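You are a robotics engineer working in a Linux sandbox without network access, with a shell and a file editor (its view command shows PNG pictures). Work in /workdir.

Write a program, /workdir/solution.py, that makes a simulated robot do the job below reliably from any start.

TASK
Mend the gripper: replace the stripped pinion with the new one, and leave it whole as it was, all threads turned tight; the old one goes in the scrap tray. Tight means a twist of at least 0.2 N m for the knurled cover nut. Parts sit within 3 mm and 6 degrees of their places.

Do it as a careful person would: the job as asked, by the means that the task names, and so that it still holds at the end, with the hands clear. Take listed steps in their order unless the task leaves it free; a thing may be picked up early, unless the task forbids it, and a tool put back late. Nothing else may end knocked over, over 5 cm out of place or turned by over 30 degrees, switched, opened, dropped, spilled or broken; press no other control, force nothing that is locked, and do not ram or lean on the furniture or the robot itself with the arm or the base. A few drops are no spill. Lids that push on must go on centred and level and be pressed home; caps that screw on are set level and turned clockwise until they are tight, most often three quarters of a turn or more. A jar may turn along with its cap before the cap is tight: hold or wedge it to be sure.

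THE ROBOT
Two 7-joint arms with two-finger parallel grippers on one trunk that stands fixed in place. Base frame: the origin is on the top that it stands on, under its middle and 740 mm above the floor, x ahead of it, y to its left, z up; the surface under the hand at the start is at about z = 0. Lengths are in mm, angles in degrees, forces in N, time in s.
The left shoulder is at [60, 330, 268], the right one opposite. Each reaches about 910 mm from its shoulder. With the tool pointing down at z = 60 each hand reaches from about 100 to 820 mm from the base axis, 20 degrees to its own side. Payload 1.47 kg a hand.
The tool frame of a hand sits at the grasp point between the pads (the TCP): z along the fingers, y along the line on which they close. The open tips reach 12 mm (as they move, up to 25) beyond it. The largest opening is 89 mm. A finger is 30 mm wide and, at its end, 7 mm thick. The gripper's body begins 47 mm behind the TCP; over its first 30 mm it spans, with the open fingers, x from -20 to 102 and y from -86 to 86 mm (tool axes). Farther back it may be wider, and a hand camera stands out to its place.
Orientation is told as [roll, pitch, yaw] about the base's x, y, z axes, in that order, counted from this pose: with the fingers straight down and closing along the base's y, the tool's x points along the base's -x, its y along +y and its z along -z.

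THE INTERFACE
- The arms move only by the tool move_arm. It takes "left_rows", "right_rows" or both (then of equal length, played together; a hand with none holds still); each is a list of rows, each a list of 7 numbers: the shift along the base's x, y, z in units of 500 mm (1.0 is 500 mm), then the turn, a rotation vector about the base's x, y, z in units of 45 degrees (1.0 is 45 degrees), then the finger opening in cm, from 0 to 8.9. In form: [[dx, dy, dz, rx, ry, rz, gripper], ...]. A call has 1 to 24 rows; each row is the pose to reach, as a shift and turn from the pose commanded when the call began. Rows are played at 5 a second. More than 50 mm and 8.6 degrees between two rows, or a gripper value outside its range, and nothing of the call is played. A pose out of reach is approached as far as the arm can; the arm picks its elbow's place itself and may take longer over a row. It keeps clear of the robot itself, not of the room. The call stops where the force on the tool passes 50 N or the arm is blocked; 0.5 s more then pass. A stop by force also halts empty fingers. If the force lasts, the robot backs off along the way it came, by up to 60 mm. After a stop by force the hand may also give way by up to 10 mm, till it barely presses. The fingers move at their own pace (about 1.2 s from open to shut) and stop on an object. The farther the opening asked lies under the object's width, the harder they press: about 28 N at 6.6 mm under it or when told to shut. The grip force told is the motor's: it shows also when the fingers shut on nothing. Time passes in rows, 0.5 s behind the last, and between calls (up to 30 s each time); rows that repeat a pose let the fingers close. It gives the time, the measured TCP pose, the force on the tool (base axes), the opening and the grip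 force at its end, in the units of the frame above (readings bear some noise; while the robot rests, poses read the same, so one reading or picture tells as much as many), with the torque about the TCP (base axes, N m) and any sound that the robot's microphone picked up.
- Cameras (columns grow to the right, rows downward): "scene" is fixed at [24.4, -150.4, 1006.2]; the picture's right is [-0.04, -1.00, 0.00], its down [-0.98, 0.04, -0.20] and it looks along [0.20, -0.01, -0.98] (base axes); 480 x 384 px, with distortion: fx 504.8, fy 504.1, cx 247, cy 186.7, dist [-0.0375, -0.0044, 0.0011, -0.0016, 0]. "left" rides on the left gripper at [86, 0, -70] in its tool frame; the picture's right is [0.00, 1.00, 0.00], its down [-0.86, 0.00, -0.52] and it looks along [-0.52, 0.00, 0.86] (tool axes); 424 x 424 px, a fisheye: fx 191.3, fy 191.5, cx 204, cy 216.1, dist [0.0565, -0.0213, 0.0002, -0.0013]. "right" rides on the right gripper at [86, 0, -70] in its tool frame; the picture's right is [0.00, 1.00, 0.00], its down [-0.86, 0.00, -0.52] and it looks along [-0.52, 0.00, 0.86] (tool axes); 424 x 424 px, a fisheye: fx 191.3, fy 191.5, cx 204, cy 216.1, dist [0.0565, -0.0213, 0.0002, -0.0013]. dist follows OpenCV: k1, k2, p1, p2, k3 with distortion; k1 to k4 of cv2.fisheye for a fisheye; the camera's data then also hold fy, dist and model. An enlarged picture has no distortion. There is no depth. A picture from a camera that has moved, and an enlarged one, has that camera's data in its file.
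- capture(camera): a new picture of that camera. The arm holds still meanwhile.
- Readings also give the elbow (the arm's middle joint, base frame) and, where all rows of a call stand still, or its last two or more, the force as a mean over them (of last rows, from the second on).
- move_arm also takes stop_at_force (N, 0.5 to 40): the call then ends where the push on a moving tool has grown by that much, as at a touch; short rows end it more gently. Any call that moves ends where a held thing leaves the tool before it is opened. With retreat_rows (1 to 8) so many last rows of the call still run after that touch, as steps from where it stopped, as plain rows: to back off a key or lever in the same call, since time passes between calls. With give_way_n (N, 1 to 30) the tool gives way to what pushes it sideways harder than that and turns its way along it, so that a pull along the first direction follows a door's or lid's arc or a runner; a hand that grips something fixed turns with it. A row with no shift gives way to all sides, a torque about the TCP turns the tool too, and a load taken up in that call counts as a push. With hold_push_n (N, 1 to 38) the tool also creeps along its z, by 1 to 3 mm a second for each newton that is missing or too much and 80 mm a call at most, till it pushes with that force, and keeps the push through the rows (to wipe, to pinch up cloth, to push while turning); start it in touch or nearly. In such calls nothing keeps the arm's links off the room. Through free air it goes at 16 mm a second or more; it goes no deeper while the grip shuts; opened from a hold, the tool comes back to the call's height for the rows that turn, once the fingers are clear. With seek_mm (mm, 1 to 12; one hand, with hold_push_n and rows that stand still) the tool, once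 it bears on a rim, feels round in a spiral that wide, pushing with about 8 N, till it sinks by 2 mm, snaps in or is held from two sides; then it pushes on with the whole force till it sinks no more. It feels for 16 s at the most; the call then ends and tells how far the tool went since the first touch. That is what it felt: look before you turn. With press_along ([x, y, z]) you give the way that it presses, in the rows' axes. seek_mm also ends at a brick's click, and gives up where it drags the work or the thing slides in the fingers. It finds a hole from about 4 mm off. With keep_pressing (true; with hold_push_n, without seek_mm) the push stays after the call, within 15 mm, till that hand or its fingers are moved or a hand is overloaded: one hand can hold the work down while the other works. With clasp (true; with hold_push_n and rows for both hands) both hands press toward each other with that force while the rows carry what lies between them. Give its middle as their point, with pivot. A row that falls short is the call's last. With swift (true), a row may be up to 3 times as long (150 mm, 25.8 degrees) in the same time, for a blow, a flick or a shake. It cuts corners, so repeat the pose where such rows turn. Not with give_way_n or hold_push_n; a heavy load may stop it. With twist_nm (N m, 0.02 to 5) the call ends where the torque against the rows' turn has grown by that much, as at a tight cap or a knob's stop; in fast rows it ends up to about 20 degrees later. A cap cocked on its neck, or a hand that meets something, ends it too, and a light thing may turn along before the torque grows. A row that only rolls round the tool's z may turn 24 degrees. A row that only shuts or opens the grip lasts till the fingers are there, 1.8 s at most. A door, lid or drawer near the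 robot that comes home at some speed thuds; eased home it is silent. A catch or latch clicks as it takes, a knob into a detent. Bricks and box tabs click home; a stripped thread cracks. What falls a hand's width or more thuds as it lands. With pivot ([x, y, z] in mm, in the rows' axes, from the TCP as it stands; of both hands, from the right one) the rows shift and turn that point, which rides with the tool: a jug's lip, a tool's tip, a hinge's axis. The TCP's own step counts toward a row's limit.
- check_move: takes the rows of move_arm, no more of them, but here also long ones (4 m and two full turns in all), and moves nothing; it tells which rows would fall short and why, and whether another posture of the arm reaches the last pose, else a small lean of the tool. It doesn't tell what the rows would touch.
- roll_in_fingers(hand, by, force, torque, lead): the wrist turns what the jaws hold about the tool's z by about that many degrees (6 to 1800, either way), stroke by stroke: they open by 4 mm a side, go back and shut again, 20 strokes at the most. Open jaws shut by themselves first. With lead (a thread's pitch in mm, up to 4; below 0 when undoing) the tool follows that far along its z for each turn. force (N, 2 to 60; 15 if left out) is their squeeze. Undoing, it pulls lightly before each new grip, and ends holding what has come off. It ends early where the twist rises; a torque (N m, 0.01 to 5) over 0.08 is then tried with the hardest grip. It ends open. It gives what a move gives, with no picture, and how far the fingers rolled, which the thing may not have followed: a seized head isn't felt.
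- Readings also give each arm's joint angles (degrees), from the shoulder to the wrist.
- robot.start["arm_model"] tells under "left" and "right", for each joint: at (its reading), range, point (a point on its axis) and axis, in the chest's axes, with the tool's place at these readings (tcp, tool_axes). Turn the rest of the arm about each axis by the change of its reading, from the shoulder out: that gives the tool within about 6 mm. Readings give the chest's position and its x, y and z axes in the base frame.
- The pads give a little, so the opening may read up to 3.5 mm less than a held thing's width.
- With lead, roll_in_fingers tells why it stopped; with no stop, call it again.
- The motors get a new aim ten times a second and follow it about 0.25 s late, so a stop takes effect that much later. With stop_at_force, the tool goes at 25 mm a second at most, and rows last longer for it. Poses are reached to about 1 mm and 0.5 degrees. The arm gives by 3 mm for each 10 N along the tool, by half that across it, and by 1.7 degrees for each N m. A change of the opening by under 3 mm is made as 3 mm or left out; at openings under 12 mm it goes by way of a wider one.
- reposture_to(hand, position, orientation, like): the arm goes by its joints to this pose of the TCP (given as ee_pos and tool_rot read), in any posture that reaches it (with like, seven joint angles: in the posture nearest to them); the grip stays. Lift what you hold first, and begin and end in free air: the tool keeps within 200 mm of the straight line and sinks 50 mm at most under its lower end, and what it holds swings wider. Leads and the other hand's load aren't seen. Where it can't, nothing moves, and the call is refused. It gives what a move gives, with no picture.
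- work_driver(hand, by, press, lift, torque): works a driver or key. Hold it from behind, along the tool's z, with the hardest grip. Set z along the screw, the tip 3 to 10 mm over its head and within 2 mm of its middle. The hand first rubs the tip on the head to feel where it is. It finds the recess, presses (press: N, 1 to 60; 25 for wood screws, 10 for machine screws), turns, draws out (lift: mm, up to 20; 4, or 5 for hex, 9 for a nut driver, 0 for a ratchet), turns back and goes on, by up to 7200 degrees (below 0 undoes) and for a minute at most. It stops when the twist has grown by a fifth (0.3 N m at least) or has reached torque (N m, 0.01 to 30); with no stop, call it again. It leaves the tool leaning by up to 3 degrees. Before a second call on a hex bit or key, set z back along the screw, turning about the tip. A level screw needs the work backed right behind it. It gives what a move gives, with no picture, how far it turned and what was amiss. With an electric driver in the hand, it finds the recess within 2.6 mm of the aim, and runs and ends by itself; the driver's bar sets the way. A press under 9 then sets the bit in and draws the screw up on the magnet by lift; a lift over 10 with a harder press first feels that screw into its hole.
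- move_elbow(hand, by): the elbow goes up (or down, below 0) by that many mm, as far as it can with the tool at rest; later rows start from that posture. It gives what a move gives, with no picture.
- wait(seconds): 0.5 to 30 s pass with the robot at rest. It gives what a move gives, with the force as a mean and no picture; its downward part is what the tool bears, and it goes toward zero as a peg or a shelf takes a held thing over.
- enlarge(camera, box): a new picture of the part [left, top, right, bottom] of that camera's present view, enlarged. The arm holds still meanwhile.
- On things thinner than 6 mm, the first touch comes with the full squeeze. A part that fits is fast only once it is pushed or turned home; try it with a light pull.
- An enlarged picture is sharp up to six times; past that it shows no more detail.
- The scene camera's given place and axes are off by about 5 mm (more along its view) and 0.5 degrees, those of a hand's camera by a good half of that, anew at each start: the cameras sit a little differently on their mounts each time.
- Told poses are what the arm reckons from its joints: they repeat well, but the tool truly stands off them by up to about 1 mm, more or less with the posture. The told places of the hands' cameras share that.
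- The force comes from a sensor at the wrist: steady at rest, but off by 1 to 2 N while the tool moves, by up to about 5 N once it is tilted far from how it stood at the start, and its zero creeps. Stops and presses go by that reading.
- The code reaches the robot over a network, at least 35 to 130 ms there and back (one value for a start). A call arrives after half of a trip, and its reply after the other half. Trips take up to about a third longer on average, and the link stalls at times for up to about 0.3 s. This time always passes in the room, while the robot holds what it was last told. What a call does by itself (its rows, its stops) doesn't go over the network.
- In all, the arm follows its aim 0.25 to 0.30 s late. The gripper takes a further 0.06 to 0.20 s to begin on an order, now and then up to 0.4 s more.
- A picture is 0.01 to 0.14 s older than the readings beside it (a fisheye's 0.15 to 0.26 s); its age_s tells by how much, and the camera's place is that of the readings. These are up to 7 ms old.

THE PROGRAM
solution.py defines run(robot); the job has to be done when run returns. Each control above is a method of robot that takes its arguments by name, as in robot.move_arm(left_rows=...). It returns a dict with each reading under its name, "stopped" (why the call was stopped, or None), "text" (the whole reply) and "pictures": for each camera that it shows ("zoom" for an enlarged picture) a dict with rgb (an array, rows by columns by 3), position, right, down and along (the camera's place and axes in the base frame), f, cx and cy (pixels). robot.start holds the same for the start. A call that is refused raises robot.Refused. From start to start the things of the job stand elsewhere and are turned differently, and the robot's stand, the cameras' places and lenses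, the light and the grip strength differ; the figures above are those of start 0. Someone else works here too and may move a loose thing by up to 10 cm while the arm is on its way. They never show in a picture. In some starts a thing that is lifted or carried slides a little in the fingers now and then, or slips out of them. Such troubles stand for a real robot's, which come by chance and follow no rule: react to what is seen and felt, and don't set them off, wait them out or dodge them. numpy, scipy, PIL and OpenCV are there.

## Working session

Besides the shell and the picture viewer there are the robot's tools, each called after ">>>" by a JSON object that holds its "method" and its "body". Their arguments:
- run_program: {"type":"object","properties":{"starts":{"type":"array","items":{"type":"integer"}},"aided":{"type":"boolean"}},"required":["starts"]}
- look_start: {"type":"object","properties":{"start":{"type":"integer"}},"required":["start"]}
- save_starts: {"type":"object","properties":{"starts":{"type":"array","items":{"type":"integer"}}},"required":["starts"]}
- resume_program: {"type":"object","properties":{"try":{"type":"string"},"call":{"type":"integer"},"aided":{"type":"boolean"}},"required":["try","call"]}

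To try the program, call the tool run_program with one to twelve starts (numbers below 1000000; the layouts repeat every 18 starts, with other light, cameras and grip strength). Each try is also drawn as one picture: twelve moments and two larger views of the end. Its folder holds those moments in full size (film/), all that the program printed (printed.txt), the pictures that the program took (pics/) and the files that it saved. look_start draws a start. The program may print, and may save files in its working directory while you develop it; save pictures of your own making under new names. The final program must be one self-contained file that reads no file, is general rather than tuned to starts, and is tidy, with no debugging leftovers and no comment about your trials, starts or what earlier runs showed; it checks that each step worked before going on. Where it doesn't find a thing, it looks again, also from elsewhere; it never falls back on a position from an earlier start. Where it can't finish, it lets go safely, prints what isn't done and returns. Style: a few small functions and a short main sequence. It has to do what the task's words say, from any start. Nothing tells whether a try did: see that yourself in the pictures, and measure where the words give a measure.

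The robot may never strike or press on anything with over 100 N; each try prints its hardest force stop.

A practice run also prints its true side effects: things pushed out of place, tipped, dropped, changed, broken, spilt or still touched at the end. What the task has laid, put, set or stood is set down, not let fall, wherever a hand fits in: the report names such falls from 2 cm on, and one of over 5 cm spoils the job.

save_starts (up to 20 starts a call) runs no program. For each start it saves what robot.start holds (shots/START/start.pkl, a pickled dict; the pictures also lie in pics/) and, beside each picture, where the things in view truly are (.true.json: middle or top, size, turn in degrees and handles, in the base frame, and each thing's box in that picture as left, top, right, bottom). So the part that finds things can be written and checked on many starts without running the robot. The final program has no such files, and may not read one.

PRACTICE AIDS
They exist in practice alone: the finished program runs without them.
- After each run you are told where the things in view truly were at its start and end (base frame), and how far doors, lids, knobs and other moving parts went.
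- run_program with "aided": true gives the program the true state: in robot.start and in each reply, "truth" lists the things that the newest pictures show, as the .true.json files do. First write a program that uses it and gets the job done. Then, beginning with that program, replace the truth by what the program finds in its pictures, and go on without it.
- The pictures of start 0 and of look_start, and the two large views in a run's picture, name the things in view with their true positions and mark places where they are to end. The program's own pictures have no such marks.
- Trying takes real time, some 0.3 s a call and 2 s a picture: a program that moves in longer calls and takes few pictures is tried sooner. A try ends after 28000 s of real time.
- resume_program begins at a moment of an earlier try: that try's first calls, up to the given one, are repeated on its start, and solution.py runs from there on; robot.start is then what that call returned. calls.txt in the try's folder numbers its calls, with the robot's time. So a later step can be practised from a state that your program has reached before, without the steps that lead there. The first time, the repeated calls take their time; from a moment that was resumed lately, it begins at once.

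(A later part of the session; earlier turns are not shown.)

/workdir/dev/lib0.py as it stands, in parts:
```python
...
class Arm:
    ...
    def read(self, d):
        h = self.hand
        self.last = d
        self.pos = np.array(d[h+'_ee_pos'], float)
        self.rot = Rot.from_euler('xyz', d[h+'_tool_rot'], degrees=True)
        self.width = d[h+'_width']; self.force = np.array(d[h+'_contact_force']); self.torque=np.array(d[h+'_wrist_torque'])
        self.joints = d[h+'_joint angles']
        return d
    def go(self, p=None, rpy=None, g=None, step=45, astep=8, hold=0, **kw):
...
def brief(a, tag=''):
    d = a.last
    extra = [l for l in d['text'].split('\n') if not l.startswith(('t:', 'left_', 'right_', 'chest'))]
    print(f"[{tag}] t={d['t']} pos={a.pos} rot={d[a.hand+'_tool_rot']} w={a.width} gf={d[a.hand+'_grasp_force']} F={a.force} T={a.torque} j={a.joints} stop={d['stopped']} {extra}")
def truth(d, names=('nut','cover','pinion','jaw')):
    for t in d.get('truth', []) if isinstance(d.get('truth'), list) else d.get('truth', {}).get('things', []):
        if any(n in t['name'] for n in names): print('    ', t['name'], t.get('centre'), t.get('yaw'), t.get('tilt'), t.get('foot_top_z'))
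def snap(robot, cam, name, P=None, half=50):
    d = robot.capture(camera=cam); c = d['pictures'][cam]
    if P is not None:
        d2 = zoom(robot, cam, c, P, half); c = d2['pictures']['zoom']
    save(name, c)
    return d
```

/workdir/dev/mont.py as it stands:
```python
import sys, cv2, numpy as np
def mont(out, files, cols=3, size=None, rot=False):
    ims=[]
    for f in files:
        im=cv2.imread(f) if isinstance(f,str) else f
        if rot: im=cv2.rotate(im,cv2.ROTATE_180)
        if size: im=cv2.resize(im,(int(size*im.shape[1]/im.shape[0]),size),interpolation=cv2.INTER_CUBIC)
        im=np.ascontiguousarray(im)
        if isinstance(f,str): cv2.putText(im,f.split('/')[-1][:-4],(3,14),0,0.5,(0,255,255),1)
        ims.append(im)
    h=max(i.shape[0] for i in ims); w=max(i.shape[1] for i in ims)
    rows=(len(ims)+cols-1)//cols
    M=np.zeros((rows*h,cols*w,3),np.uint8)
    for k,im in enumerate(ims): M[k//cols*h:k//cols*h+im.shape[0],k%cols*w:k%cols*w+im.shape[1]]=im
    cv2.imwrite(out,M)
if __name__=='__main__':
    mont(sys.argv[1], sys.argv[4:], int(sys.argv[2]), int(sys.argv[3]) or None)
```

>>> {"method": "resume_program", "body": {"try": "runs/004_start0", "call": 27, "aided": true}}

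```text
start 0: the program ran to its end; ended at 329 s after 32 calls; force stops 0; side effects: none; picture: runs/006_start0/film.png
truly, at the start (base frame, mm): gripper jaw middle [298.0, -152.0, 105.0], turned -90.0 degrees; gripper jaw middle [312.0, -208.0, 105.0], turned 90.0 degrees; new pinion middle [329.0, -365.0, 13.0], turned 102.0 degrees; gear cover middle [305.0, -180.0, 91.0], turned -90.0 degrees; knurled cover nut middle [258.0, -180.0, 93.0], turned -90.0 degrees; knurled cover nut middle [352.0, -180.0, 93.0], turned -90.0 degrees; stripped pinion middle [305.0, -180.0, 83.0], turned -90.0 degrees; scrap top [227.0, -1.0, 4.0], turned -79.0 degrees; leaflet middle [520.0, -124.0, 133.0], turned -90.0 degrees; scrap tray middle [227.0, -1.0, 14.0], turned -79.0 degrees
truly, at the end (base frame, mm): gripper jaw middle [298.0, -152.0, 105.0], turned -90.0 degrees; gripper jaw middle [312.0, -208.0, 105.0], turned 90.0 degrees; new pinion middle [329.0, -365.0, 13.0], turned 102.0 degrees; gear cover middle [305.0, -180.0, 91.0], turned -90.0 degrees; knurled cover nut middle [258.0, -180.0, 99.0], turned -128.0 degrees; knurled cover nut middle [352.0, -180.0, 93.0], turned -90.0 degrees; stripped pinion middle [305.0, -180.0, 83.0], turned -90.0 degrees; scrap top [227.0, -1.0, 4.0], turned -79.0 degrees; scrap tray middle [227.0, -1.0, 14.0], turned -79.0 degrees; leaflet middle [520.0, -124.0, 133.0], turned -90.0 degrees
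r nut [352.0, -180.0, 93.0] -90.0 0 [86.0, 101.0]
[roll] t=100.9 pos=[ 258.3 -179.5  117.6] rot=[-0.1, -0.2, -90.1] w=38.9 gf=0.1 F=[ 0.3  0.  -0.2] T=[0.   0.04 0.  ] j=[69.0, 21.4, -0.3, 107.9, 0.3, 50.4, 158.4] stop=None ['fingers rolled: -360.0', 'strokes: 3']
     knurled cover nut [258.0, -180.0, 95.0] -90.0 0 [88.0, 103.0]
     knurled cover nut [352.0, -180.0, 93.0] -90.0 0 [86.0, 101.0]
[roll] t=135.0 pos=[ 258.2 -179.2  118. ] rot=[0.2, -0.5, -90.2] w=38.9 gf=0.0 F=[ 0.3 -0.1 -0.5] T=[ 0.01  0.05 -0.01] j=[67.5, 21.1, 1.4, 108.4, -0.7, 49.9, 159.0] stop=None ['fingers rolled: -360.0', 'strokes: 3']
     knurled cover nut [258.0, -180.0, 96.0] -90.0 0 [89.0, 104.0]
     knurled cover nut [352.0, -180.0, 93.0] -90.0 0 [86.0, 101.0]
[roll] t=169.5 pos=[ 258.2 -179.5  119. ] rot=[0.5, -0.4, -90.4] w=38.9 gf=0.1 F=[ 0.4 -0.1  0. ] T=[0.01 0.07 0.  ] j=[66.7, 21.1, 2.4, 108.2, -1.6, 50.1, 159.5] stop=None ['fingers rolled: -360.0', 'strokes: 3']
     knurled cover nut [258.0, -180.0, 97.0] -91.0 0 [90.0, 105.0]
     knurled cover nut [352.0, -180.0, 93.0] -90.0 0 [86.0, 101.0]
[roll] t=204.0 pos=[ 258.2 -179.   119.6] rot=[0.5, -0.1, -90.5] w=38.9 gf=0.0 F=[ 0.3 -0.1 -0.5] T=[0.01 0.05 0.  ] j=[66.2, 21.2, 3.0, 108.0, -2.0, 50.5, 159.7] stop=None ['fingers rolled: -360.0', 'strokes: 3']
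     knurled cover nut [258.0, -180.0, 98.0] -91.0 0 [91.0, 106.0]
     knurled cover nut [352.0, -180.0, 93.0] -90.0 0 [86.0, 101.0]
[roll] t=238.4 pos=[ 258.4 -179.7  120.7] rot=[0.0, 0.1, -90.8] w=38.9 gf=0.0 F=[ 0.1  0.2 -0.4] T=[-0.04  0.02 -0.01] j=[65.6, 21.4, 3.5, 107.4, -1.7, 51.4, 159.1] stop=None ['fingers rolled: -360.0', 'strokes: 3']
     knurled cover nut [258.0, -180.0, 99.0] -92.0 0 [92.0, 107.0]
     knurled cover nut [352.0, -180.0, 93.0] -90.0 0 [86.0, 101.0]
[roll] t=284.2 pos=[ 258.1 -179.6  121.4] rot=[0.0, -0.3, -151.1] w=39.7 gf=0.1 F=[ 0.4 -0.2 -0.5] T=[0.03 0.06 0.  ] j=[57.4, 21.7, 12.5, 107.4, -5.5, 51.5, 101.3] stop=None ['fingers rolled: -360.0', 'strokes: 5']
     knurled cover nut [258.0, -180.0, 99.0] -131.0 0 [92.0, 107.0]
     knurled cover nut [352.0, -180.0, 93.0] -90.0 0 [86.0, 101.0]
[roll] t=328.3 pos=[ 257.2 -180.2  122. ] rot=[0.5, -0.4, -153.5] w=38.9 gf=0.1 F=[ 0.4  0.1 -0.2] T=[-0.02  0.07 -0.01] j=[56.8, 21.4, 13.1, 108.1, -5.7, 50.7, 99.1] stop=None ['fingers rolled: -360.0', 'strokes: 4']
     knurled cover nut [258.0, -180.0, 99.0] -128.0 0 [92.0, 107.0]
     knurled cover nut [352.0, -180.0, 93.0] -90.0 0 [86.0, 101.0]
```

```bash
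cd /workdir; head -8 runs/006_start0/printed.txt | cut -c1-250; cd dev; r=../runs/006_start0; python3 mont.py m1.png 3 0 $r/grip.png $r/obs.png $r/obs3.png $r/obs5.png $r/obs7.png $r/grip2.png
```

```text
[] t=39.2 pos=[ 258.5 -180.6  115.7] rot=[-0.4, 0.2, 89.7] w=40.0 gf=0.2 F=[-0.2 -0.2  0.4] T=[ 0.    0.   -0.01] j=[50.7, 23.0, 20.0, 107.7, -10.4, 50.7, -14.5] stop=None ["left joints allow a turn about the tool's z of: [190.0, -200.0]"]
[] t=41.4 pos=[ 258.1 -180.6  115.7] rot=[-0.4, 0.1, 90.1] w=25.9 gf=21.5 F=[0.  0.1 0.3] T=[-0.01  0.03 -0.03] j=[50.8, 22.9, 20.0, 107.7, -10.3, 50.8, -14.1] stop=None ["left joints allow a turn about the tool's z of: [190.0, -200.0]"]
[roll] t=66.5 pos=[ 258.2 -179.1  116.9] rot=[0.3, 0.0, -90.3] w=38.9 gf=0.0 F=[ 0.   0.  -0.1] T=[0.01 0.02 0.  ] j=[72.0, 21.6, -3.5, 107.9, 1.3, 50.5, 157.6] stop=None ['fingers rolled: -360.0', 'strokes: 3']
     knurled cover nut [258.0, -180.0, 94.0] -90.0 0 [87.0, 102.0]
     knurled cover nut [352.0, -180.0, 93.0] -90.0 0 [86.0, 101.0]
[roll] t=100.9 pos=[ 258.3 -179.5  117.6] rot=[-0.1, -0.2, -90.1] w=38.9 gf=0.1 F=[ 0.3  0.  -0.2] T=[0.   0.04 0.  ] j=[69.0, 21.4, -0.3, 107.9, 0.3, 50.4, 158.4] stop=None ['fingers rolled: -360.0', 'strokes: 3']
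     knurled cover nut [258.0, -180.0, 95.0] -90.0 0 [88.0, 103.0]
     knurled cover nut [352.0, -180.0, 93.0] -90.0 0 [86.0, 101.0]
```

View /workdir/dev/m1.png

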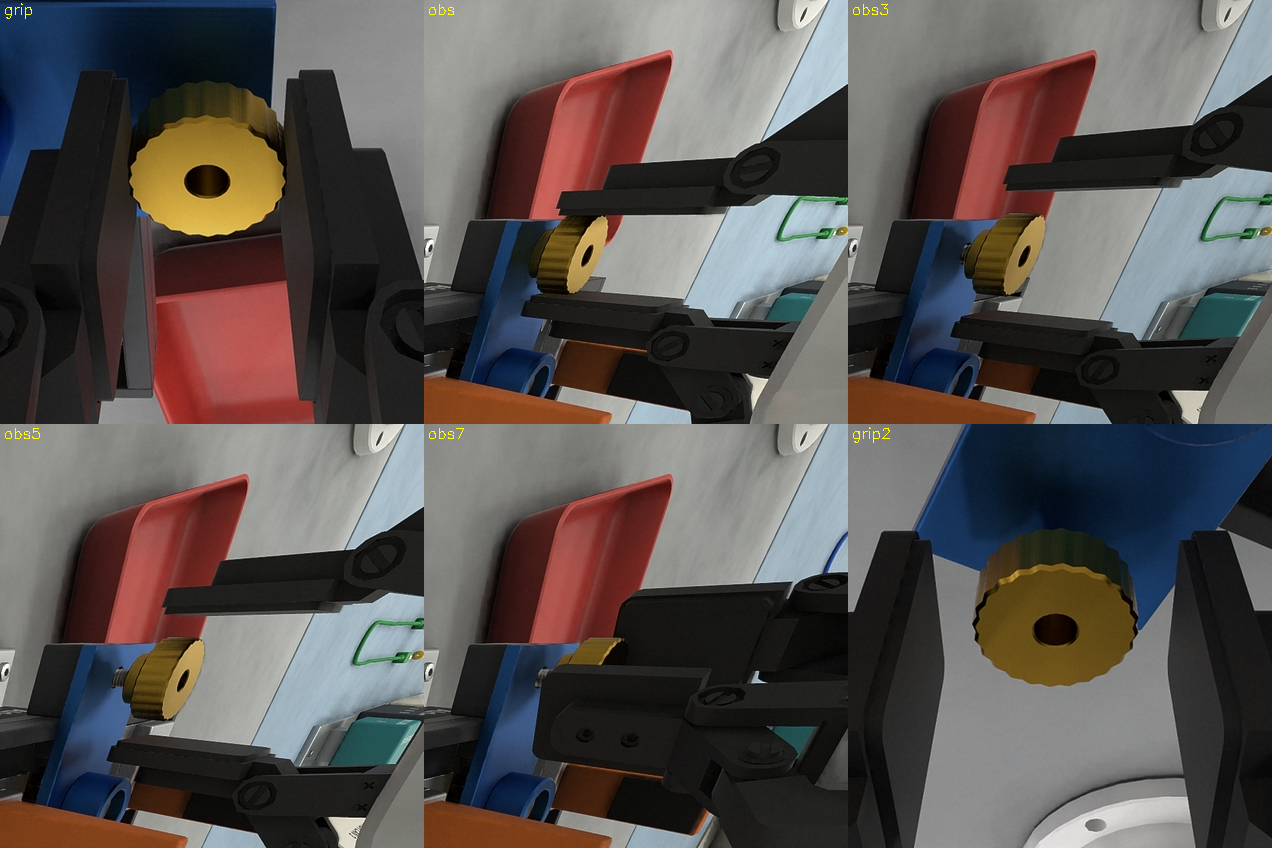

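```bash
cd /workdir; tail -5 runs/006_start0/calls.txt; cat dev/lib0.py > solution.py; cat >> solution.py <<'EOF'

def run(robot):
    L = Arm(robot,'left'); R = Arm(robot,'right')
    L.read(robot.wait(seconds=0.5)); L.p=L.pos.copy(); L.r=L.rot; L.g=3.9
    L.go([258,-180,122],[0,0,-153], hold=2); brief(L)
    L.go(g=0, hold=4); brief(L)
    for z in [123,124,126,130,140]:
        L.go([258,-180,z], hold=2, stop_at_force=8); brief(L,'pull')
        d = snap(robot,'right',f'obs{z}',[258,-180,100],25); truth(d,('nut',))
    snap(robot,'left','held',[258,-180,120],50)
    L.go([258,-180,190])
    L.go([258,-180,190],[0,0,90]); brief(L)
    L.go([258,-180,190],[0,0,0]); brief(L)
    snap(robot,'left','stud',[258,-180,92],25)
    L.go([340,-40,190]); L.go([340,-40,40])
    L.go([340,-40,20], stop_at_force=3, step=1.5); brief(L,'set')
    L.go(g=4, hold=2); L.go([340,-40,190]); 
    d=snap(robot,'left','nutset'); truth(d)
    L.go([352,-180,190],[0,0,0]); L.go([352,-180,115]); brief(L)
    for i in range(4):
        d = L.read(robot.roll_in_fingers(hand='left', by=-[1800,300,90,90][i], lead=-1.0, force=15)); brief(L,'roll')
        d = snap(robot,'right',f'obsb{i}',[352,-180,100],35); truth(d,('nut',))
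        if L.width<28: break
EOF
```

```text
55 328.3 s roll_in_fingers
56 328.4 s capture
57 328.4 s enlarge
58 328.5 s capture
59 328.6 s enlarge
```

>>> {"method": "resume_program", "body": {"try": "runs/006_start0", "call": 59, "aided": true}}

```text
start 0: the program ran to its end; ended at 496 s after 45 calls; force stops 0; side effects: none; picture: runs/007_start0/film.png
truly, at the start (base frame, mm): gripper jaw middle [298.0, -152.0, 105.0], turned -90.0 degrees; gripper jaw middle [312.0, -208.0, 105.0], turned 90.0 degrees; new pinion middle [329.0, -365.0, 13.0], turned 102.0 degrees; gear cover middle [305.0, -180.0, 91.0], turned -90.0 degrees; knurled cover nut middle [258.0, -180.0, 93.0], turned -90.0 degrees; knurled cover nut middle [352.0, -180.0, 93.0], turned -90.0 degrees; stripped pinion middle [305.0, -180.0, 83.0], turned -90.0 degrees; scrap top [227.0, -1.0, 4.0], turned -79.0 degrees; leaflet middle [520.0, -124.0, 133.0], turned -90.0 degrees; scrap tray middle [227.0, -1.0, 14.0], turned -79.0 degrees
truly, at the end (base frame, mm): gripper jaw middle [298.0, -152.0, 105.0], turned -90.0 degrees; gripper jaw middle [312.0, -208.0, 105.0], turned 90.0 degrees; new pinion middle [329.0, -365.0, 13.0], turned 102.0 degrees; gear cover middle [305.0, -180.0, 91.0], turned -90.0 degrees; knurled cover nut middle [340.0, -41.0, 8.0], turned 74.0 degrees; knurled cover nut middle [352.0, -180.0, 97.0], turned -30.0 degrees; stripped pinion middle [305.0, -180.0, 83.0], turned -90.0 degrees; scrap top [227.0, -1.0, 4.0], turned -79.0 degrees; leaflet middle [520.0, -124.0, 133.0], turned -90.0 degrees; scrap tray middle [227.0, -1.0, 14.0], turned -79.0 degrees
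 j=[26.9, 20.8, 25.4, 129.5, -16.6, 32.7, -65.4] stop=stopped in row 10 (left hand): the force on the tool changed by as much as was asked; the commanded pose now lies on the row's line, as far along as the tool got ["left joints allow a turn about the tool's z of: [140.0, -290.0]", "stopped in row 10 (left hand): the force on the tool changed by as much as was asked; the commanded pose now lies on the row's line, as far along as the tool got"]
     gripper jaw [298.0, -152.0, 105.0] -90.0 0 [70.0, 140.0]
     gripper jaw [312.0, -208.0, 105.0] 90.0 0 [70.0, 140.0]
     new pinion [329.0, -365.0, 13.0] 102.0 0 [0.0, 26.0]
     gear cover [305.0, -180.0, 91.0] -90.0 0 [81.0, 101.0]
     knurled cover nut [340.0, -41.0, 8.0] 74.0 0 [0.0, 15.0]
     knurled cover nut [352.0, -180.0, 93.0] -90.0 0 [86.0, 101.0]
     stripped pinion [305.0, -180.0, 83.0] -90.0 0 [70.0, 96.0]
[] t=359.4 pos=[ 351.6 -180.5  115.3] rot=[0.1, 0.3, 0.0] w=39.7 gf=0.2 F=[0.4 0.1 0.1] T=[-0.03  0.06 -0.01] j=[32.1, 34.0, 34.4, 95.6, -21.8, 57.5, -106.1] stop=None ["left joints allow a turn about the tool's z of: [90.0, -320.0]"]
[roll] t=427.7 pos=[ 352.  -179.4  119. ] rot=[0.5, -0.4, -60.2] w=38.9 gf=0.0 F=[ 0.3  0.5 -0.7] T=[-0.07  0.05 -0.02] j=[72.2, 29.2, -14.1, 96.9, 7.8, 54.6, 175.2] stop=None ['fingers rolled: -1020.0', 'strokes: 6']
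     knurled cover nut [340.0, -41.0, 8.0] 74.0 0 [0.0, 15.0]
     knurled cover nut [352.0, -180.0, 96.0] -150.0 0 [88.0, 103.0]
[roll] t=460.7 pos=[ 352.1 -179.6  120. ] rot=[0.2, 0.4, -120.0] w=38.9 gf=0.0 F=[ 0.3  0.3 -0.9] T=[-0.05  0.05 -0.02] j=[61.6, 28.6, -1.5, 96.4, 0.3, 54.9, 120.1] stop=None ['fingers rolled: -300.0', 'strokes: 3']
     knurled cover nut [340.0, -41.0, 8.0] 74.0 0 [0.0, 15.0]
     knurled cover nut [352.0, -180.0, 97.0] 149.0 0 [89.0, 104.0]
[roll] t=474.9 pos=[ 352.3 -179.3  120.4] rot=[0.1, 0.5, -89.8] w=39.7 gf=0.1 F=[ 0.4  0.3 -0.2] T=[-0.05  0.06 -0.01] j=[65.4, 29.0, -6.2, 95.9, 3.2, 55.7, 148.5] stop=None ['fingers rolled: -90.0', 'strokes: 2']
     knurled cover nut [340.0, -41.0, 8.0] 74.0 0 [0.0, 15.0]
     knurled cover nut [352.0, -180.0, 97.0] -121.0 0 [90.0, 105.0]
[roll] t=496.1 pos=[ 352.6 -179.6  120.8] rot=[-0.2, 0.4, -119.7] w=38.9 gf=0.0 F=[ 0.4  0.7 -0.4] T=[-0.11  0.06 -0.01] j=[60.6, 28.8, -0.5, 95.9, 0.0, 55.6, 120.5] stop=None ['fingers rolled: -90.0', 'strokes: 2']
     knurled cover nut [340.0, -41.0, 8.0] 74.0 0 [0.0, 15.0]
     knurled cover nut [352.0, -180.0, 97.0] -30.0 0 [90.0, 105.0]
```

```bash
cd /workdir; r=$(ls -d runs/* | tail -1); cut -c1-260 $r/printed.txt | sed 's/j=\[[^]]*\]//'; cd dev; r=../$r; python3 mont.py m1.png 3 0 $r/obs124.png $r/obs130.png $r/obs140.png $r/held.png $r/stud.png $r/nutset.png
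```

```text
[] t=330.9 pos=[ 258.4 -180.3  122. ] rot=[0.1, -0.2, -153.0] w=38.9 gf=0.0 F=[ 0.4  0.2 -0.2] T=[-0.03  0.07 -0.01]  stop=None ["left joints allow a turn about the tool's z of: [310.0, -80.0]"]
[] t=333.1 pos=[ 258.2 -180.   122. ] rot=[0.0, -0.2, -153.0] w=25.9 gf=28.0 F=[-0.5  1.8  0. ] T=[ 0.02  0.06 -0.01]  stop=None ["left joints allow a turn about the tool's z of: [310.0, -80.0]"]
[pull] t=335.0 pos=[ 258.5 -180.5  125. ] rot=[0.3, -0.2, -153.0] w=25.9 gf=27.9 F=[0.3 0.  0.2] T=[-0.03  0.04 -0.01]  stop=None ["left joints allow a turn about the tool's z of: [310.0, -80.0]"]
     knurled cover nut [258.0, -181.0, 102.0] -128.0 0 [95.0, 110.0]
     knurled cover nut [352.0, -180.0, 93.0] -90.0 0 [86.0, 101.0]
[pull] t=337.2 pos=[ 258.1 -179.6  123.2] rot=[0.0, -0.2, -153.0] w=25.9 gf=28.1 F=[ 0.4  0.1 -1. ] T=[-0.01  0.05 -0.01]  stop=None ["left joints allow a turn about the tool's z of: [310.0, -80.0]"]
     knurled cover nut [258.0, -180.0, 101.0] -128.0 0 [93.0, 108.0]
     knurled cover nut [352.0, -180.0, 93.0] -90.0 0 [86.0, 101.0]
[pull] t=338.5 pos=[ 258.2 -180.5  126.1] rot=[0.1, -0.2, -153.0] w=25.9 gf=27.9 F=[ 0.2  0.1 -0.5] T=[-0.02  0.04 -0.01]  stop=None ["left joints allow a turn about the tool's z of: [310.0, -80.0]"]
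     knurled cover nut [258.0, -181.0, 104.0] -128.0 0 [96.0, 111.0]
     knurled cover nut [352.0, -180.0, 93.0] -90.0 0 [86.0, 101.0]
[pull] t=339.8 pos=[ 258.  -180.7  130.1] rot=[0.1, -0.2, -153.0] w=25.9 gf=28.2 F=[ 0.3  0.1 -1.1] T=[-0.02  0.05 -0.01]  stop=None ["left joints allow a turn about the tool's z of: [310.0, -80.0]"]
     knurled cover nut [258.0, -181.0, 107.0] -128.0 0 [100.0, 115.0]
     knurled cover nut [352.0, -180.0, 93.0] -90.0 0 [86.0, 101.0]
[pull] t=341.3 pos=[ 257.8 -180.2  140.3] rot=[0.1, -0.2, -153.0] w=25.9 gf=27.8 F=[ 0.2  0.2 -0.9] T=[-0.03  0.04 -0.02]  stop=None ["left joints allow a turn about the tool's z of: [310.0, -80.0]"]
     knurled cover nut [258.0, -180.0, 118.0] -128.0 0 [110.0, 125.0]
     knurled cover nut [352.0, -180.0, 93.0] -90.0 0 [86.0, 101.0]
[] t=346.2 pos=[ 258.2 -179.4  190. ] rot=[0.0, -0.1, 89.8] w=25.9 gf=27.8 F=[ 0.5  0.2 -0.7] T=[-0.03  0.08  0.  ]  stop=None ["left joints allow a turn about the tool's z of: [40.0, -200.0]"]
[] t=348.0 pos=[ 257.8 -180.6  190.2] rot=[0.0, -0.1, 49.6] w=25.9 gf=27.7 F=[ 0.   0.3 -0.9] T=[-0.05  0.   -0.01]  stop=None ['left hand out of reach, approached as far as the arm can: row 6 (row 6: the arm woul
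[set] t=353.4 pos=[340.1 -40.5  30.2] rot=[0.0, -0.1, 49.7] w=25.9 gf=28.0 F=[ 0.3  0.1 -0.1] T=[-0.02  0.05 -0.01]  stop=stopped in row 10 (left hand): the force on the tool changed by as much as was asked; the c
     gripper jaw [298.0, -152.0, 105.0] -90.0 0 [70.0, 140.0]
     gripper jaw [312.0, -208.0, 105.0] 90.0 0 [70.0, 140.0]
     new pinion [329.0, -365.0, 13.0] 102.0 0 [0.0, 26.0]
     gear cover [305.0, -180.0, 91.0] -90.0 0 [81.0, 101.0]
     knurled cover nut [340.0, -41.0, 8.0] 74.0 0 [0.0, 15.0]
     knurled cover nut [352.0, -180.0, 93.0] -90.0 0 [86.0, 101.0]
     stripped pinion [305.0, -180.0, 83.0] -90.0 0 [70.0, 96.0]
[] t=359.4 pos=[ 351.6 -180.5  115.3] rot=[0.1, 0.3, 0.0] w=39.7 gf=0.2 F=[0.4 0.1 0.1] T=[-0.03  0.06 -0.01]  stop=None ["left joints allow a turn about the tool's z of: [90.0, -320.0]"]
[roll] t=427.7 pos=[ 352.  -179.4  119. ] rot=[0.5, -0.4, -60.2] w=38.9 gf=0.0 F=[ 0.3  0.5 -0.7] T=[-0.07  0.05 -0.02]  stop=None ['fingers rolled: -1020.0', 'strokes: 6']
     knurled cover nut [340.0, -41.0, 8.0] 74.0 0 [0.0, 15.0]
     knurled cover nut [352.0, -180.0, 96.0] -150.0 0 [88.0, 103.0]
[roll] t=460.7 pos=[ 352.1 -179.6  120. ] rot=[0.2, 0.4, -120.0] w=38.9 gf=0.0 F=[ 0.3  0.3 -0.9] T=[-0.05  0.05 -0.02]  stop=None ['fingers rolled: -300.0', 'strokes: 3']
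     knurled cover nut [340.0, -41.0, 8.0] 74.0 0 [0.0, 15.0]
     knurled cover nut [352.0, -180.0, 97.0] 149.0 0 [89.0, 104.0]
[roll] t=474.9 pos=[ 352.3 -179.3  120.4] rot=[0.1, 0.5, -89.8] w=39.7 gf=0.1 F=[ 0.4  0.3 -0.2] T=[-0.05  0.06 -0.01]  stop=None ['fingers rolled: -90.0', 'strokes: 2']
     knurled cover nut [340.0, -41.0, 8.0] 74.0 0 [0.0, 15.0]
     knurled cover nut [352.0, -180.0, 97.0] -121.0 0 [90.0, 105.0]
[roll] t=496.1 pos=[ 352.6 -179.6  120.8] rot=[-0.2, 0.4, -119.7] w=38.9 gf=0.0 F=[ 0.4  0.7 -0.4] T=[-0.11  0.06 -0.01]  stop=None ['fingers rolled: -90.0', 'strokes: 2']
     knurled cover nut [340.0, -41.0, 8.0] 74.0 0 [0.0, 15.0]
     knurled cover nut [352.0, -180.0, 97.0] -30.0 0 [90.0, 105.0]
```

View /workdir/dev/m1.png

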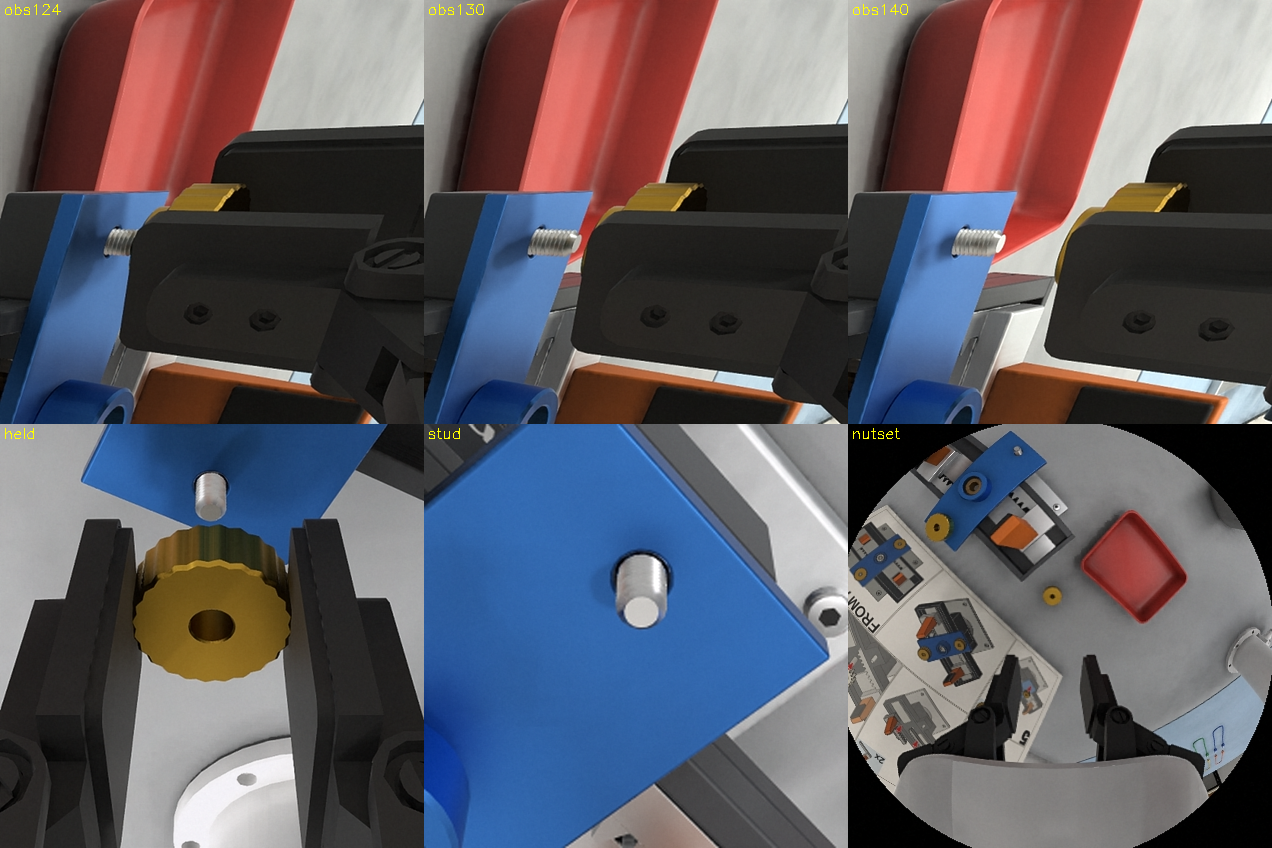

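```bash
cd /workdir; grep -o "out of reach.*" runs/007_start0/printed.txt; ls -la --time-style=full-iso runs/*/solution.py runs/*/printed.txt runs/007_start0/*.pkl runs/006_start0/*.pkl| awk '{print $7,$9}'; ls -la --time-style=full-iso solution.py
```

```text
out of reach, approached as far as the arm can: row 6 (row 6: the arm would meet the other arm; short by 0.0 mm and 5.0 degrees)', "left joints allow a turn about the tool's z of: [0.0, -240.0]"]
11:04:56.307784837 runs/003_start0/printed.txt
11:04:27.005766799 runs/003_start0/solution.py
11:07:55.563792398 runs/004_start0/printed.txt
11:07:11.554642943 runs/004_start0/solution.py
11:10:03.119797778 runs/005_start0/printed.txt
11:08:53.362803692 runs/005_start0/solution.py
11:11:02.676800665 runs/006_start0/grip.pkl
11:18:47.121594921 runs/006_start0/grip2.pkl
11:11:04.526237297 runs/006_start0/obs.pkl
11:11:48.074859326 runs/006_start0/obs0.pkl
11:12:46.737961325 runs/006_start0/obs1.pkl
11:13:36.209402770 runs/006_start0/obs2.pkl
11:14:27.222087527 runs/006_start0/obs3.pkl
11:15:13.863810885 runs/006_start0/obs4.pkl
11:16:01.265786382 runs/006_start0/obs5.pkl
11:17:07.331405116 runs/006_start0/obs6.pkl
11:18:45.112214014 runs/006_start0/obs7.pkl
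11:18:45.115819795 runs/006_start0/printed.txt
11:10:53.478322075 runs/006_start0/solution.py
11:30:54.960080481 runs/007_start0/held.pkl
11:31:35.715764362 runs/007_start0/nutset.pkl
11:30:31.015226645 runs/007_start0/obs123.pkl
11:30:39.090034160 runs/007_start0/obs124.pkl
11:30:43.703850104 runs/007_start0/obs126.pkl
11:30:48.198396185 runs/007_start0/obs130.pkl
11:30:53.097215889 runs/007_start0/obs140.pkl
11:34:29.370465810 runs/007_start0/obsb0.pkl
11:35:44.284980003 runs/007_start0/obsb1.pkl
11:36:15.286738267 runs/007_start0/obsb2.pkl
11:37:09.342829431 runs/007_start0/obsb3.pkl
11:37:09.347866370 runs/007_start0/printed.txt
11:20:18.103663006 runs/007_start0/solution.py
11:31:16.169470982 runs/007_start0/stud.pkl
-rw-r--r-- 1 agent agent 4667 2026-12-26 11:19:51.799822608 +0000 solution.py
```

```bash
cd /workdir; cat dev/lib0.py > solution.py; cat >> solution.py <<'EOF'
import time
def rows(a, R, **kw):
    return a.read(a.robot.move_arm(**{a.hand+'_rows': [[float(x) for x in r] for r in R]}, **kw))
def short(a, tag):
    d=a.last
    print(f"[{tag}] t={d['t']} real={time.time()-T0:.0f} pos={a.pos} rot={d[a.hand+'_tool_rot']} w={a.width} gf={d[a.hand+'_grasp_force']} F={a.force} T={a.torque} j7={a.joints[6]} j3={a.joints[2]} stop={d['stopped']}")
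def run(robot):
    global T0; T0=time.time()
    T = robot.start['truth']
    nuts = sorted([t['centre'] for t in T if 'nut' in t['name']])
    L = Arm(robot,'left'); R = Arm(robot,'right')
    R.go([R.p[0],R.p[1],380])
    az = np.degrees(np.arctan2(R.p[1]+330,R.p[0]-60))
    if R.joints[6] < 0:
        R.go([330,-400,380],[0,0,-80]); R.go([250,-560,380],[0,0,-110])
    else:
        R.go([250,-560,380],[0,0,0])
    brief(R)
    L.go([L.p[0],L.p[1],340]); L.go([300,100,340],[0,0,60]); L.go([300,100,150]); brief(L)
    if nuts[0][1] == -180:
      for z in (37,115,200):
        for rad in (120,150,180,210,240,640,670,700,730):
            P = np.array([60+rad*0.8,330-rad*0.6,z]); dp=(P-L.p)/500
            d = robot.check_move(left_rows=[[float(dp[0]),float(dp[1]),float(dp[2]),0,0,0,8.9]])
            print(z, rad, d['text'][:200].replace('\n',' | '))
      print({k:v for k,v in d.items() if k!='truth'})
    x,y,_ = nuts[0]
    az = np.degrees(np.arctan2(y-330,x-60))
    L.go([x,y,200],[0,0,az+180-90], g=3.6)
    L.go([x,y,200],[0,0,az+180-155], g=3.6)
    L.go([x,y,130]); short(L,'above')
    for dx in [0.3,0.3,0.3,0.3,-0.3,-0.3,-0.3,-0.3]:
        L.go(L.p+[dx,0,0]); print(L.p-[x,y,130], L.pos-[x,y,130])
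    L.go([x,y,115], hold=1); short(L,'at'); print([k for k in L.last if 'allow' in k])
    S=300; n=13
    for k in range(8):
        rows(L, [[0,0,0,0,0,0,1.8]]); short(L,'shut')
        rows(L, [[0,0,0,0,0,S*(i+1)/n/45,1.8] for i in range(n)]); short(L,'turn')
        if k>=5:
            rows(L, [[0,0,3/500,0,0,0,1.8]]*3); short(L,'pull')
            if L.force[2]>-3: 
                rows(L, [[0,0,20/500,0,0,0,1.8]]*2); short(L,'lift'); break
            rows(L, [[0,0,-3/500,0,0,0,1.8]])
        rows(L, [[0,0,0,0,0,0,3.6]]+[[0,0,S/360/500,0,0,0,3.6]]+[[0,0,S/360/500,0,0,-S*(i+1)/n/45,3.6] for i in range(n)]); short(L,'back')
        if k in (0,5): truth(robot.capture(camera='left'),('nut',))
    truth(robot.capture(camera='left'),('nut',))
EOF
```

```text
(no output)
```

>>> {"method": "run_program", "body": {"starts": [0,5,4], "aided": true}}

```text
start 0: the program ran to its end; ended at 99 s after 76 calls; force stops 0; side effects: gr nut0 is still touched; picture: runs/008_start0/film.png
truly, at the start (base frame, mm): gripper jaw middle [298.0, -152.0, 105.0], turned -90.0 degrees; gripper jaw middle [312.0, -208.0, 105.0], turned 90.0 degrees; new pinion middle [329.0, -365.0, 13.0], turned 102.0 degrees; gear cover middle [305.0, -180.0, 91.0], turned -90.0 degrees; knurled cover nut middle [258.0, -180.0, 93.0], turned -90.0 degrees; knurled cover nut middle [352.0, -180.0, 93.0], turned -90.0 degrees; stripped pinion middle [305.0, -180.0, 83.0], turned -90.0 degrees; scrap top [227.0, -1.0, 4.0], turned -79.0 degrees; leaflet middle [520.0, -124.0, 133.0], turned -90.0 degrees; scrap tray middle [227.0, -1.0, 14.0], turned -79.0 degrees
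truly, at the end (base frame, mm): gripper jaw middle [298.0, -152.0, 105.0], turned -90.0 degrees; gripper jaw middle [312.0, -208.0, 105.0], turned 90.0 degrees; new pinion middle [329.0, -365.0, 13.0], turned 102.0 degrees; gear cover middle [305.0, -180.0, 91.0], turned -90.0 degrees; knurled cover nut middle [258.0, -180.0, 121.0], turned 151.0 degrees; knurled cover nut middle [352.0, -180.0, 93.0], turned -90.0 degrees; stripped pinion middle [305.0, -180.0, 83.0], turned -90.0 degrees; scrap top [227.0, -1.0, 4.0], turned -79.0 degrees; scrap tray middle [227.0, -1.0, 14.0], turned -79.0 degrees; leaflet middle [520.0, -124.0, 133.0], turned -90.0 degrees
.01  0.03  0.02] j7=-146.1 j3=26.6 stop=None
[turn] t=64.9 real=154 pos=[ 258.3 -179.5  118.8] rot=[-0.1, 0.1, -103.7] w=25.7 gf=27.4 F=[-0.1  4.1  2.8] T=[-0.02  0.04 -0.02] j7=138.9 j3=-18.7 stop=None
[back] t=69.1 real=163 pos=[ 258.2 -180.   119.3] rot=[0.0, -0.1, -44.1] w=35.6 gf=0.1 F=[ 0.6  0.2 -0.1] T=[-0.02  0.08  0.  ] j7=-145.8 j3=28.0 stop=None
[shut] t=70.8 real=168 pos=[ 258.4 -179.6  119.2] rot=[0.1, -0.1, -43.7] w=25.7 gf=27.1 F=[ 0.5  0.4 -0.3] T=[-0.03  0.05  0.  ] j7=-145.5 j3=27.9 stop=None
[turn] t=74.0 real=177 pos=[ 258.4 -179.6  120.5] rot=[0.0, -0.2, -103.6] w=25.7 gf=27.2 F=[0.2 0.7 2.3] T=[ 0.02  0.06 -0.02] j7=139.2 j3=-18.1 stop=None
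[pull] t=75.2 real=180 pos=[ 258.4 -179.6  120.5] rot=[0.0, -0.2, -103.6] w=25.7 gf=27.7 F=[ 1.5 -2.2 -3.4] T=[-0.08  0.05  0.03] j7=139.2 j3=-18.0 stop=None
[back] t=80.0 real=191 pos=[ 257.7 -180.2  119.9] rot=[-0.1, -0.2, -43.9] w=35.6 gf=0.2 F=[ 0.2  0.3 -0.4] T=[-0.05  0.03  0.01] j7=-145.3 j3=28.9 stop=None
     knurled cover nut [258.0, -180.0, 98.0] -89.0 0 [91.0, 106.0]
     knurled cover nut [352.0, -180.0, 93.0] -90.0 0 [86.0, 101.0]
[shut] t=82.0 real=196 pos=[ 258.1 -179.4  119.7] rot=[0.0, 0.0, -43.7] w=25.9 gf=27.5 F=[0.5 4.  0.9] T=[-0.07  0.06  0.  ] j7=-145.2 j3=28.8 stop=None
[turn] t=85.2 real=207 pos=[ 258.4 -179.6  120.4] rot=[-0.1, 0.2, -103.3] w=25.9 gf=27.9 F=[-0.2  4.1  2.8] T=[ 0.01  0.05 -0.03] j7=139.9 j3=-16.8 stop=None
[pull] t=86.4 real=211 pos=[ 258.4 -179.6  120.4] rot=[-0.1, 0.3, -103.6] w=25.9 gf=27.3 F=[ 0.6  2.7 -4. ] T=[-0.02 -0.02  0.03] j7=139.8 j3=-16.7 stop=None
[back] t=91.4 real=222 pos=[ 257.6 -179.8  120.8] rot=[0.0, -0.1, -44.1] w=35.9 gf=0.1 F=[0.2 0.3 0.1] T=[-0.05  0.04  0.  ] j7=-145.5 j3=29.2 stop=None
[shut] t=93.3 real=226 pos=[ 258.1 -179.7  120.9] rot=[0.1, -0.1, -43.8] w=25.7 gf=27.1 F=[0.2 0.4 0.1] T=[-0.03 -0.01 -0.03] j7=-145.1 j3=29.1 stop=None
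[turn] t=96.5 real=236 pos=[ 257.9 -179.8  121.2] rot=[0.0, -0.2, -103.5] w=25.7 gf=26.7 F=[0.8 0.  0.2] T=[0.   0.06 0.  ] j7=140.5 j3=-14.4 stop=None
[pull] t=97.7 real=238 pos=[ 258.1 -180.6  123.6] rot=[0.0, -0.2, -103.7] w=25.7 gf=27.6 F=[ 0.2  0.2 -0.7] T=[-0.03  0.04  0.  ] j7=140.4 j3=-14.4 stop=None
[lift] t=98.7 real=241 pos=[ 257.9 -179.6  143.5] rot=[0.0, -0.2, -103.7] w=25.7 gf=27.3 F=[ 0.3  0.3 -0.5] T=[-0.05  0.04  0.01] j7=140.8 j3=-14.5 stop=None
     knurled cover nut [258.0, -180.0, 121.0] 151.0 0 [114.0, 129.0]
     knurled cover nut [352.0, -180.0, 93.0] -90.0 0 [86.0, 101.0]

start 5: the program ran to its end; ended at 97 s after 50 calls; force stops 0; side effects: gr nut0 is still touched; picture: runs/008_start5/film.png
truly, at the start (base frame, mm): gripper jaw middle [248.0, -2.0, 105.0], turned -90.0 degrees; gripper jaw middle [262.0, -58.0, 105.0], turned 90.0 degrees; new pinion middle [112.0, -169.0, 13.0], turned -113.0 degrees; gear cover middle [255.0, -30.0, 91.0], turned -90.0 degrees; knurled cover nut middle [208.0, -30.0, 93.0], turned -90.0 degrees; knurled cover nut middle [302.0, -30.0, 93.0], turned -90.0 degrees; stripped pinion middle [255.0, -30.0, 83.0], turned -90.0 degrees; scrap top [204.0, 147.0, 4.0], turned 164.0 degrees; leaflet middle [495.0, -43.0, 133.0], turned -94.0 degrees; scrap tray middle [204.0, 147.0, 14.0], turned 164.0 degrees
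truly, at the end (base frame, mm): gripper jaw middle [248.0, -2.0, 105.0], turned -90.0 degrees; gripper jaw middle [262.0, -58.0, 105.0], turned 90.0 degrees; new pinion middle [112.0, -169.0, 13.0], turned -113.0 degrees; gear cover middle [255.0, -30.0, 91.0], turned -90.0 degrees; knurled cover nut middle [208.0, -29.0, 122.0], turned 151.0 degrees; knurled cover nut middle [302.0, -30.0, 93.0], turned -90.0 degrees; stripped pinion middle [255.0, -30.0, 83.0], turned -90.0 degrees; scrap top [204.0, 147.0, 4.0], turned 164.0 degrees; scrap tray middle [204.0, 147.0, 14.0], turned 164.0 degrees; leaflet middle [495.0, -43.0, 133.0], turned -94.0 degrees
] rot=[-0.1, 0.2, -42.6] w=25.9 gf=27.0 F=[0.1 0.1 0.4] T=[ 0.01  0.   -0.01] j7=-156.0 j3=7.0 stop=None
[turn] t=63.4 real=138 pos=[207.8 -29.9 119.2] rot=[-0.2, 0.2, -102.6] w=25.9 gf=27.3 F=[-0.6  1.1  2.9] T=[ 0.06  0.04 -0.03] j7=141.7 j3=28.4 stop=None
[back] t=67.3 real=145 pos=[207.8 -29.7 119.1] rot=[-0.1, 0.1, -42.8] w=35.5 gf=0.0 F=[ 0.1 -0.1  0.3] T=[0.02 0.   0.01] j7=-156.8 j3=12.6 stop=None
[shut] t=69.2 real=150 pos=[207.6 -29.9 119.2] rot=[0.0, 0.1, -42.9] w=25.6 gf=27.5 F=[-0.1 -0.2  0.5] T=[ 0.04 -0.01 -0.01] j7=-156.7 j3=12.6 stop=None
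[turn] t=72.4 real=160 pos=[207.9 -30.  120.1] rot=[-0.1, 0.1, -102.7] w=25.6 gf=26.5 F=[-0.6  1.2  2.7] T=[ 0.    0.01 -0.02] j7=141.9 j3=25.6 stop=None
[pull] t=73.6 real=164 pos=[207.8 -29.9 120.1] rot=[-0.1, 0.0, -102.8] w=25.6 gf=27.5 F=[ 0.7 -1.8 -5.5] T=[-0.04 -0.04  0.03] j7=141.8 j3=25.6 stop=None
[back] t=78.3 real=175 pos=[207.5 -30.3 120. ] rot=[0.1, 0.1, -43.1] w=35.5 gf=0.1 F=[-0.2 -0.3  0. ] T=[ 0.03 -0.03 -0.01] j7=-156.4 j3=10.8 stop=None
     knurled cover nut [208.0, -30.0, 98.0] -89.0 0 [91.0, 106.0]
     knurled cover nut [302.0, -30.0, 93.0] -90.0 0 [86.0, 101.0]
[shut] t=80.0 real=179 pos=[208.  -30.3 120.1] rot=[0.1, 0.0, -42.9] w=25.9 gf=27.9 F=[0.  0.1 0.4] T=[-0.01 -0.01 -0.01] j7=-156.4 j3=10.8 stop=None
[turn] t=83.2 real=187 pos=[207.7 -30.1 120.9] rot=[0.0, 0.0, -102.6] w=25.9 gf=27.8 F=[-0.8  0.8  2.8] T=[ 0.06  0.05 -0.03] j7=142.2 j3=24.8 stop=None
[pull] t=84.3 real=189 pos=[207.7 -30.1 120.9] rot=[0.0, 0.0, -102.6] w=25.9 gf=27.2 F=[ 0.7 -1.9 -5.4] T=[-0.01  0.    0.02] j7=142.1 j3=24.8 stop=None
[back] t=89.2 real=196 pos=[208.5 -29.8 121. ] rot=[-0.2, 0.0, -42.7] w=36.0 gf=0.0 F=[ 0.1 -0.2  0.3] T=[0.04 0.01 0.  ] j7=-156.5 j3=9.9 stop=None
[shut] t=91.0 real=199 pos=[208.3 -30.1 121. ] rot=[-0.2, 0.0, -42.8] w=25.6 gf=27.4 F=[-0.2 -0.3  0.4] T=[ 0.04  0.   -0.01] j7=-156.5 j3=10.0 stop=None
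[turn] t=94.4 real=209 pos=[207.9 -30.5 121.2] rot=[0.0, 0.0, -102.7] w=25.6 gf=27.2 F=[-0.3  0.4  3. ] T=[ 0.05  0.03 -0.01] j7=142.1 j3=24.8 stop=None
[pull] t=95.6 real=212 pos=[207.6 -30.1 123.1] rot=[0.0, 0.0, -102.7] w=25.6 gf=27.6 F=[ 0.3 -0.7 -0.2] T=[0.03 0.02 0.  ] j7=141.9 j3=24.8 stop=None
[lift] t=96.6 real=214 pos=[207.6 -30.  144.1] rot=[0.0, 0.0, -102.6] w=25.6 gf=27.6 F=[ 0.1 -0.1 -0.2] T=[0.01 0.01 0.  ] j7=141.0 j3=24.5 stop=None
     knurled cover nut [208.0, -29.0, 122.0] 151.0 0 [114.0, 129.0]
     knurled cover nut [302.0, -30.0, 93.0] -90.0 0 [86.0, 101.0]

start 4: the program ran to its end; ended at 55 s after 38 calls; force stops 1, the hardest at 50 N; side effects: none; picture: runs/008_start4/film.png
truly, at the start (base frame, mm): gripper jaw middle [198.0, -202.0, 105.0], turned -90.0 degrees; gripper jaw middle [212.0, -258.0, 105.0], turned 90.0 degrees; new pinion middle [404.0, -409.0, 13.0], turned -155.0 degrees; gear cover middle [205.0, -230.0, 91.0], turned -90.0 degrees; knurled cover nut middle [158.0, -230.0, 93.0], turned -90.0 degrees; knurled cover nut middle [252.0, -230.0, 93.0], turned -90.0 degrees; stripped pinion middle [205.0, -230.0, 83.0], turned -90.0 degrees; scrap top [136.0, -84.0, 4.0], turned -74.0 degrees; leaflet middle [480.0, -136.0, 133.0], turned -85.0 degrees
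truly, at the end (base frame, mm): gripper jaw middle [198.0, -226.0, 105.0], turned -90.0 degrees; gripper jaw middle [213.0, -242.0, 105.0], turned 90.0 degrees; new pinion middle [404.0, -409.0, 13.0], turned -155.0 degrees; gear cover middle [205.0, -230.0, 91.0], turned -90.0 degrees; knurled cover nut middle [158.0, -230.0, 93.0], turned -90.0 degrees; knurled cover nut middle [252.0, -230.0, 93.0], turned -90.0 degrees; stripped pinion middle [205.0, -230.0, 83.0], turned -7.0 degrees; scrap top [136.0, -84.0, 4.0], turned -74.0 degrees; scrap tray middle [136.0, -84.0, 14.0], turned -74.0 degrees; leaflet middle [480.0, -136.0, 133.0], turned -85.0 degrees
 2.6] T=[ 0.17 -0.1   0.11] j7=-171.1 j3=41.8 stop=None
[turn] t=28.7 real=70 pos=[ 178.4 -178.4  155.6] rot=[0.7, 1.1, 36.6] w=18.0 gf=0.1 F=[-2.  -1.5  1. ] T=[-0.03  0.07 -0.05] j7=-61.6 j3=27.6 stop=None
[back] t=32.1 real=77 pos=[ 184.7 -173.4  156.4] rot=[0.7, 2.0, -117.2] w=35.7 gf=0.1 F=[ 5.2 16.9  0.9] T=[ 0.33 -0.15  0.29] j7=-174.8 j3=111.4 stop=None
[shut] t=33.3 real=79 pos=[ 179.7 -177.8  156.5] rot=[0.7, 0.8, -118.2] w=17.7 gf=0.0 F=[ 0.3 -0.3  0. ] T=[ 0.05  0.05 -0.01] j7=-175.5 j3=111.5 stop=None
[turn] t=35.3 real=83 pos=[ 179.6 -178.1  156.3] rot=[0.6, 0.9, 36.5] w=17.7 gf=0.0 F=[-0.1 -0.2  0.1] T=[0.04 0.03 0.  ] j7=-21.5 j3=109.8 stop=None
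[back] t=38.1 real=89 pos=[ 186.  -172.1  158. ] rot=[0.9, 2.0, -117.2] w=35.7 gf=0.0 F=[ 9.2 21.4  5.9] T=[ 0.38 -0.35  0.5 ] j7=-174.8 j3=111.7 stop=None
[shut] t=39.5 real=93 pos=[ 179.9 -178.4  157. ] rot=[0.7, 1.1, -118.0] w=17.7 gf=0.1 F=[ 0.2 -0.4  0.1] T=[ 0.07  0.01 -0.01] j7=-175.4 j3=111.6 stop=None
[turn] t=41.6 real=98 pos=[ 180.3 -178.4  156.8] rot=[0.7, 1.2, 36.3] w=17.7 gf=0.1 F=[-0.3 -0.2 -0.1] T=[ 0.03 -0.03  0.  ] j7=-21.9 j3=109.9 stop=None
[back] t=44.4 real=108 pos=[ 180.7 -177.   158.2] rot=[0.7, 1.3, -97.2] w=36.0 gf=0.1 F=[1.7 4.4 1.1] T=[ 0.14 -0.12  0.13] j7=-154.7 j3=111.6 stop=None
[shut] t=45.6 real=111 pos=[ 180.5 -177.6  158.4] rot=[0.9, 1.4, -97.4] w=18.0 gf=0.4 F=[1.  2.5 1.1] T=[ 0.06 -0.07  0.05] j7=-154.9 j3=111.5 stop=None
[turn] t=47.4 real=115 pos=[ 179.3 -177.9  157.5] rot=[0.7, 0.9, 36.1] w=18.0 gf=0.0 F=[ 0.  -0.2  0. ] T=[ 0.03 -0.01  0.  ] j7=-21.9 j3=109.9 stop=None
[back] t=50.0 real=121 pos=[ 179.7 -177.4  158.5] rot=[0.6, 1.1, -94.7] w=36.0 gf=0.1 F=[-0.1  1.4 -0.5] T=[ 0.04 -0.02  0.03] j7=-152.2 j3=111.6 stop=None
[shut] t=51.2 real=123 pos=[ 180.3 -178.1  158.8] rot=[0.6, 1.2, -94.6] w=18.0 gf=0.3 F=[0.6 1.4 0.6] T=[ 0.05 -0.04  0.03] j7=-152.2 j3=111.5 stop=None
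[turn] t=53.0 real=127 pos=[ 179.6 -178.4  158.5] rot=[0.7, 0.9, 35.7] w=18.0 gf=0.0 F=[-0.1 -0.1 -0.4] T=[ 0.02 -0.03 -0.01] j7=-22.4 j3=110.2 stop=None
[pull] t=54.2 real=130 pos=[ 179.7 -178.6  159.5] rot=[0.7, 0.9, 35.5] w=18.0 gf=0.0 F=[-0.1  0.  -0.3] T=[-0.01 -0.02  0.  ] j7=-22.6 j3=110.3 stop=None
[lift] t=55.0 real=131 pos=[ 179.6 -178.6  159.5] rot=[0.7, 0.9, 35.5] w=18.0 gf=0.1 F=[-0.2 -0.3 -0.2] T=[ 0.04 -0.04 -0.01] j7=-22.6 j3=110.3 stop=None
     knurled cover nut [158.0, -230.0, 93.0] -90.0 0 [86.0, 101.0]
     knurled cover nut [252.0, -230.0, 93.0] -90.0 0 [86.0, 101.0]
```

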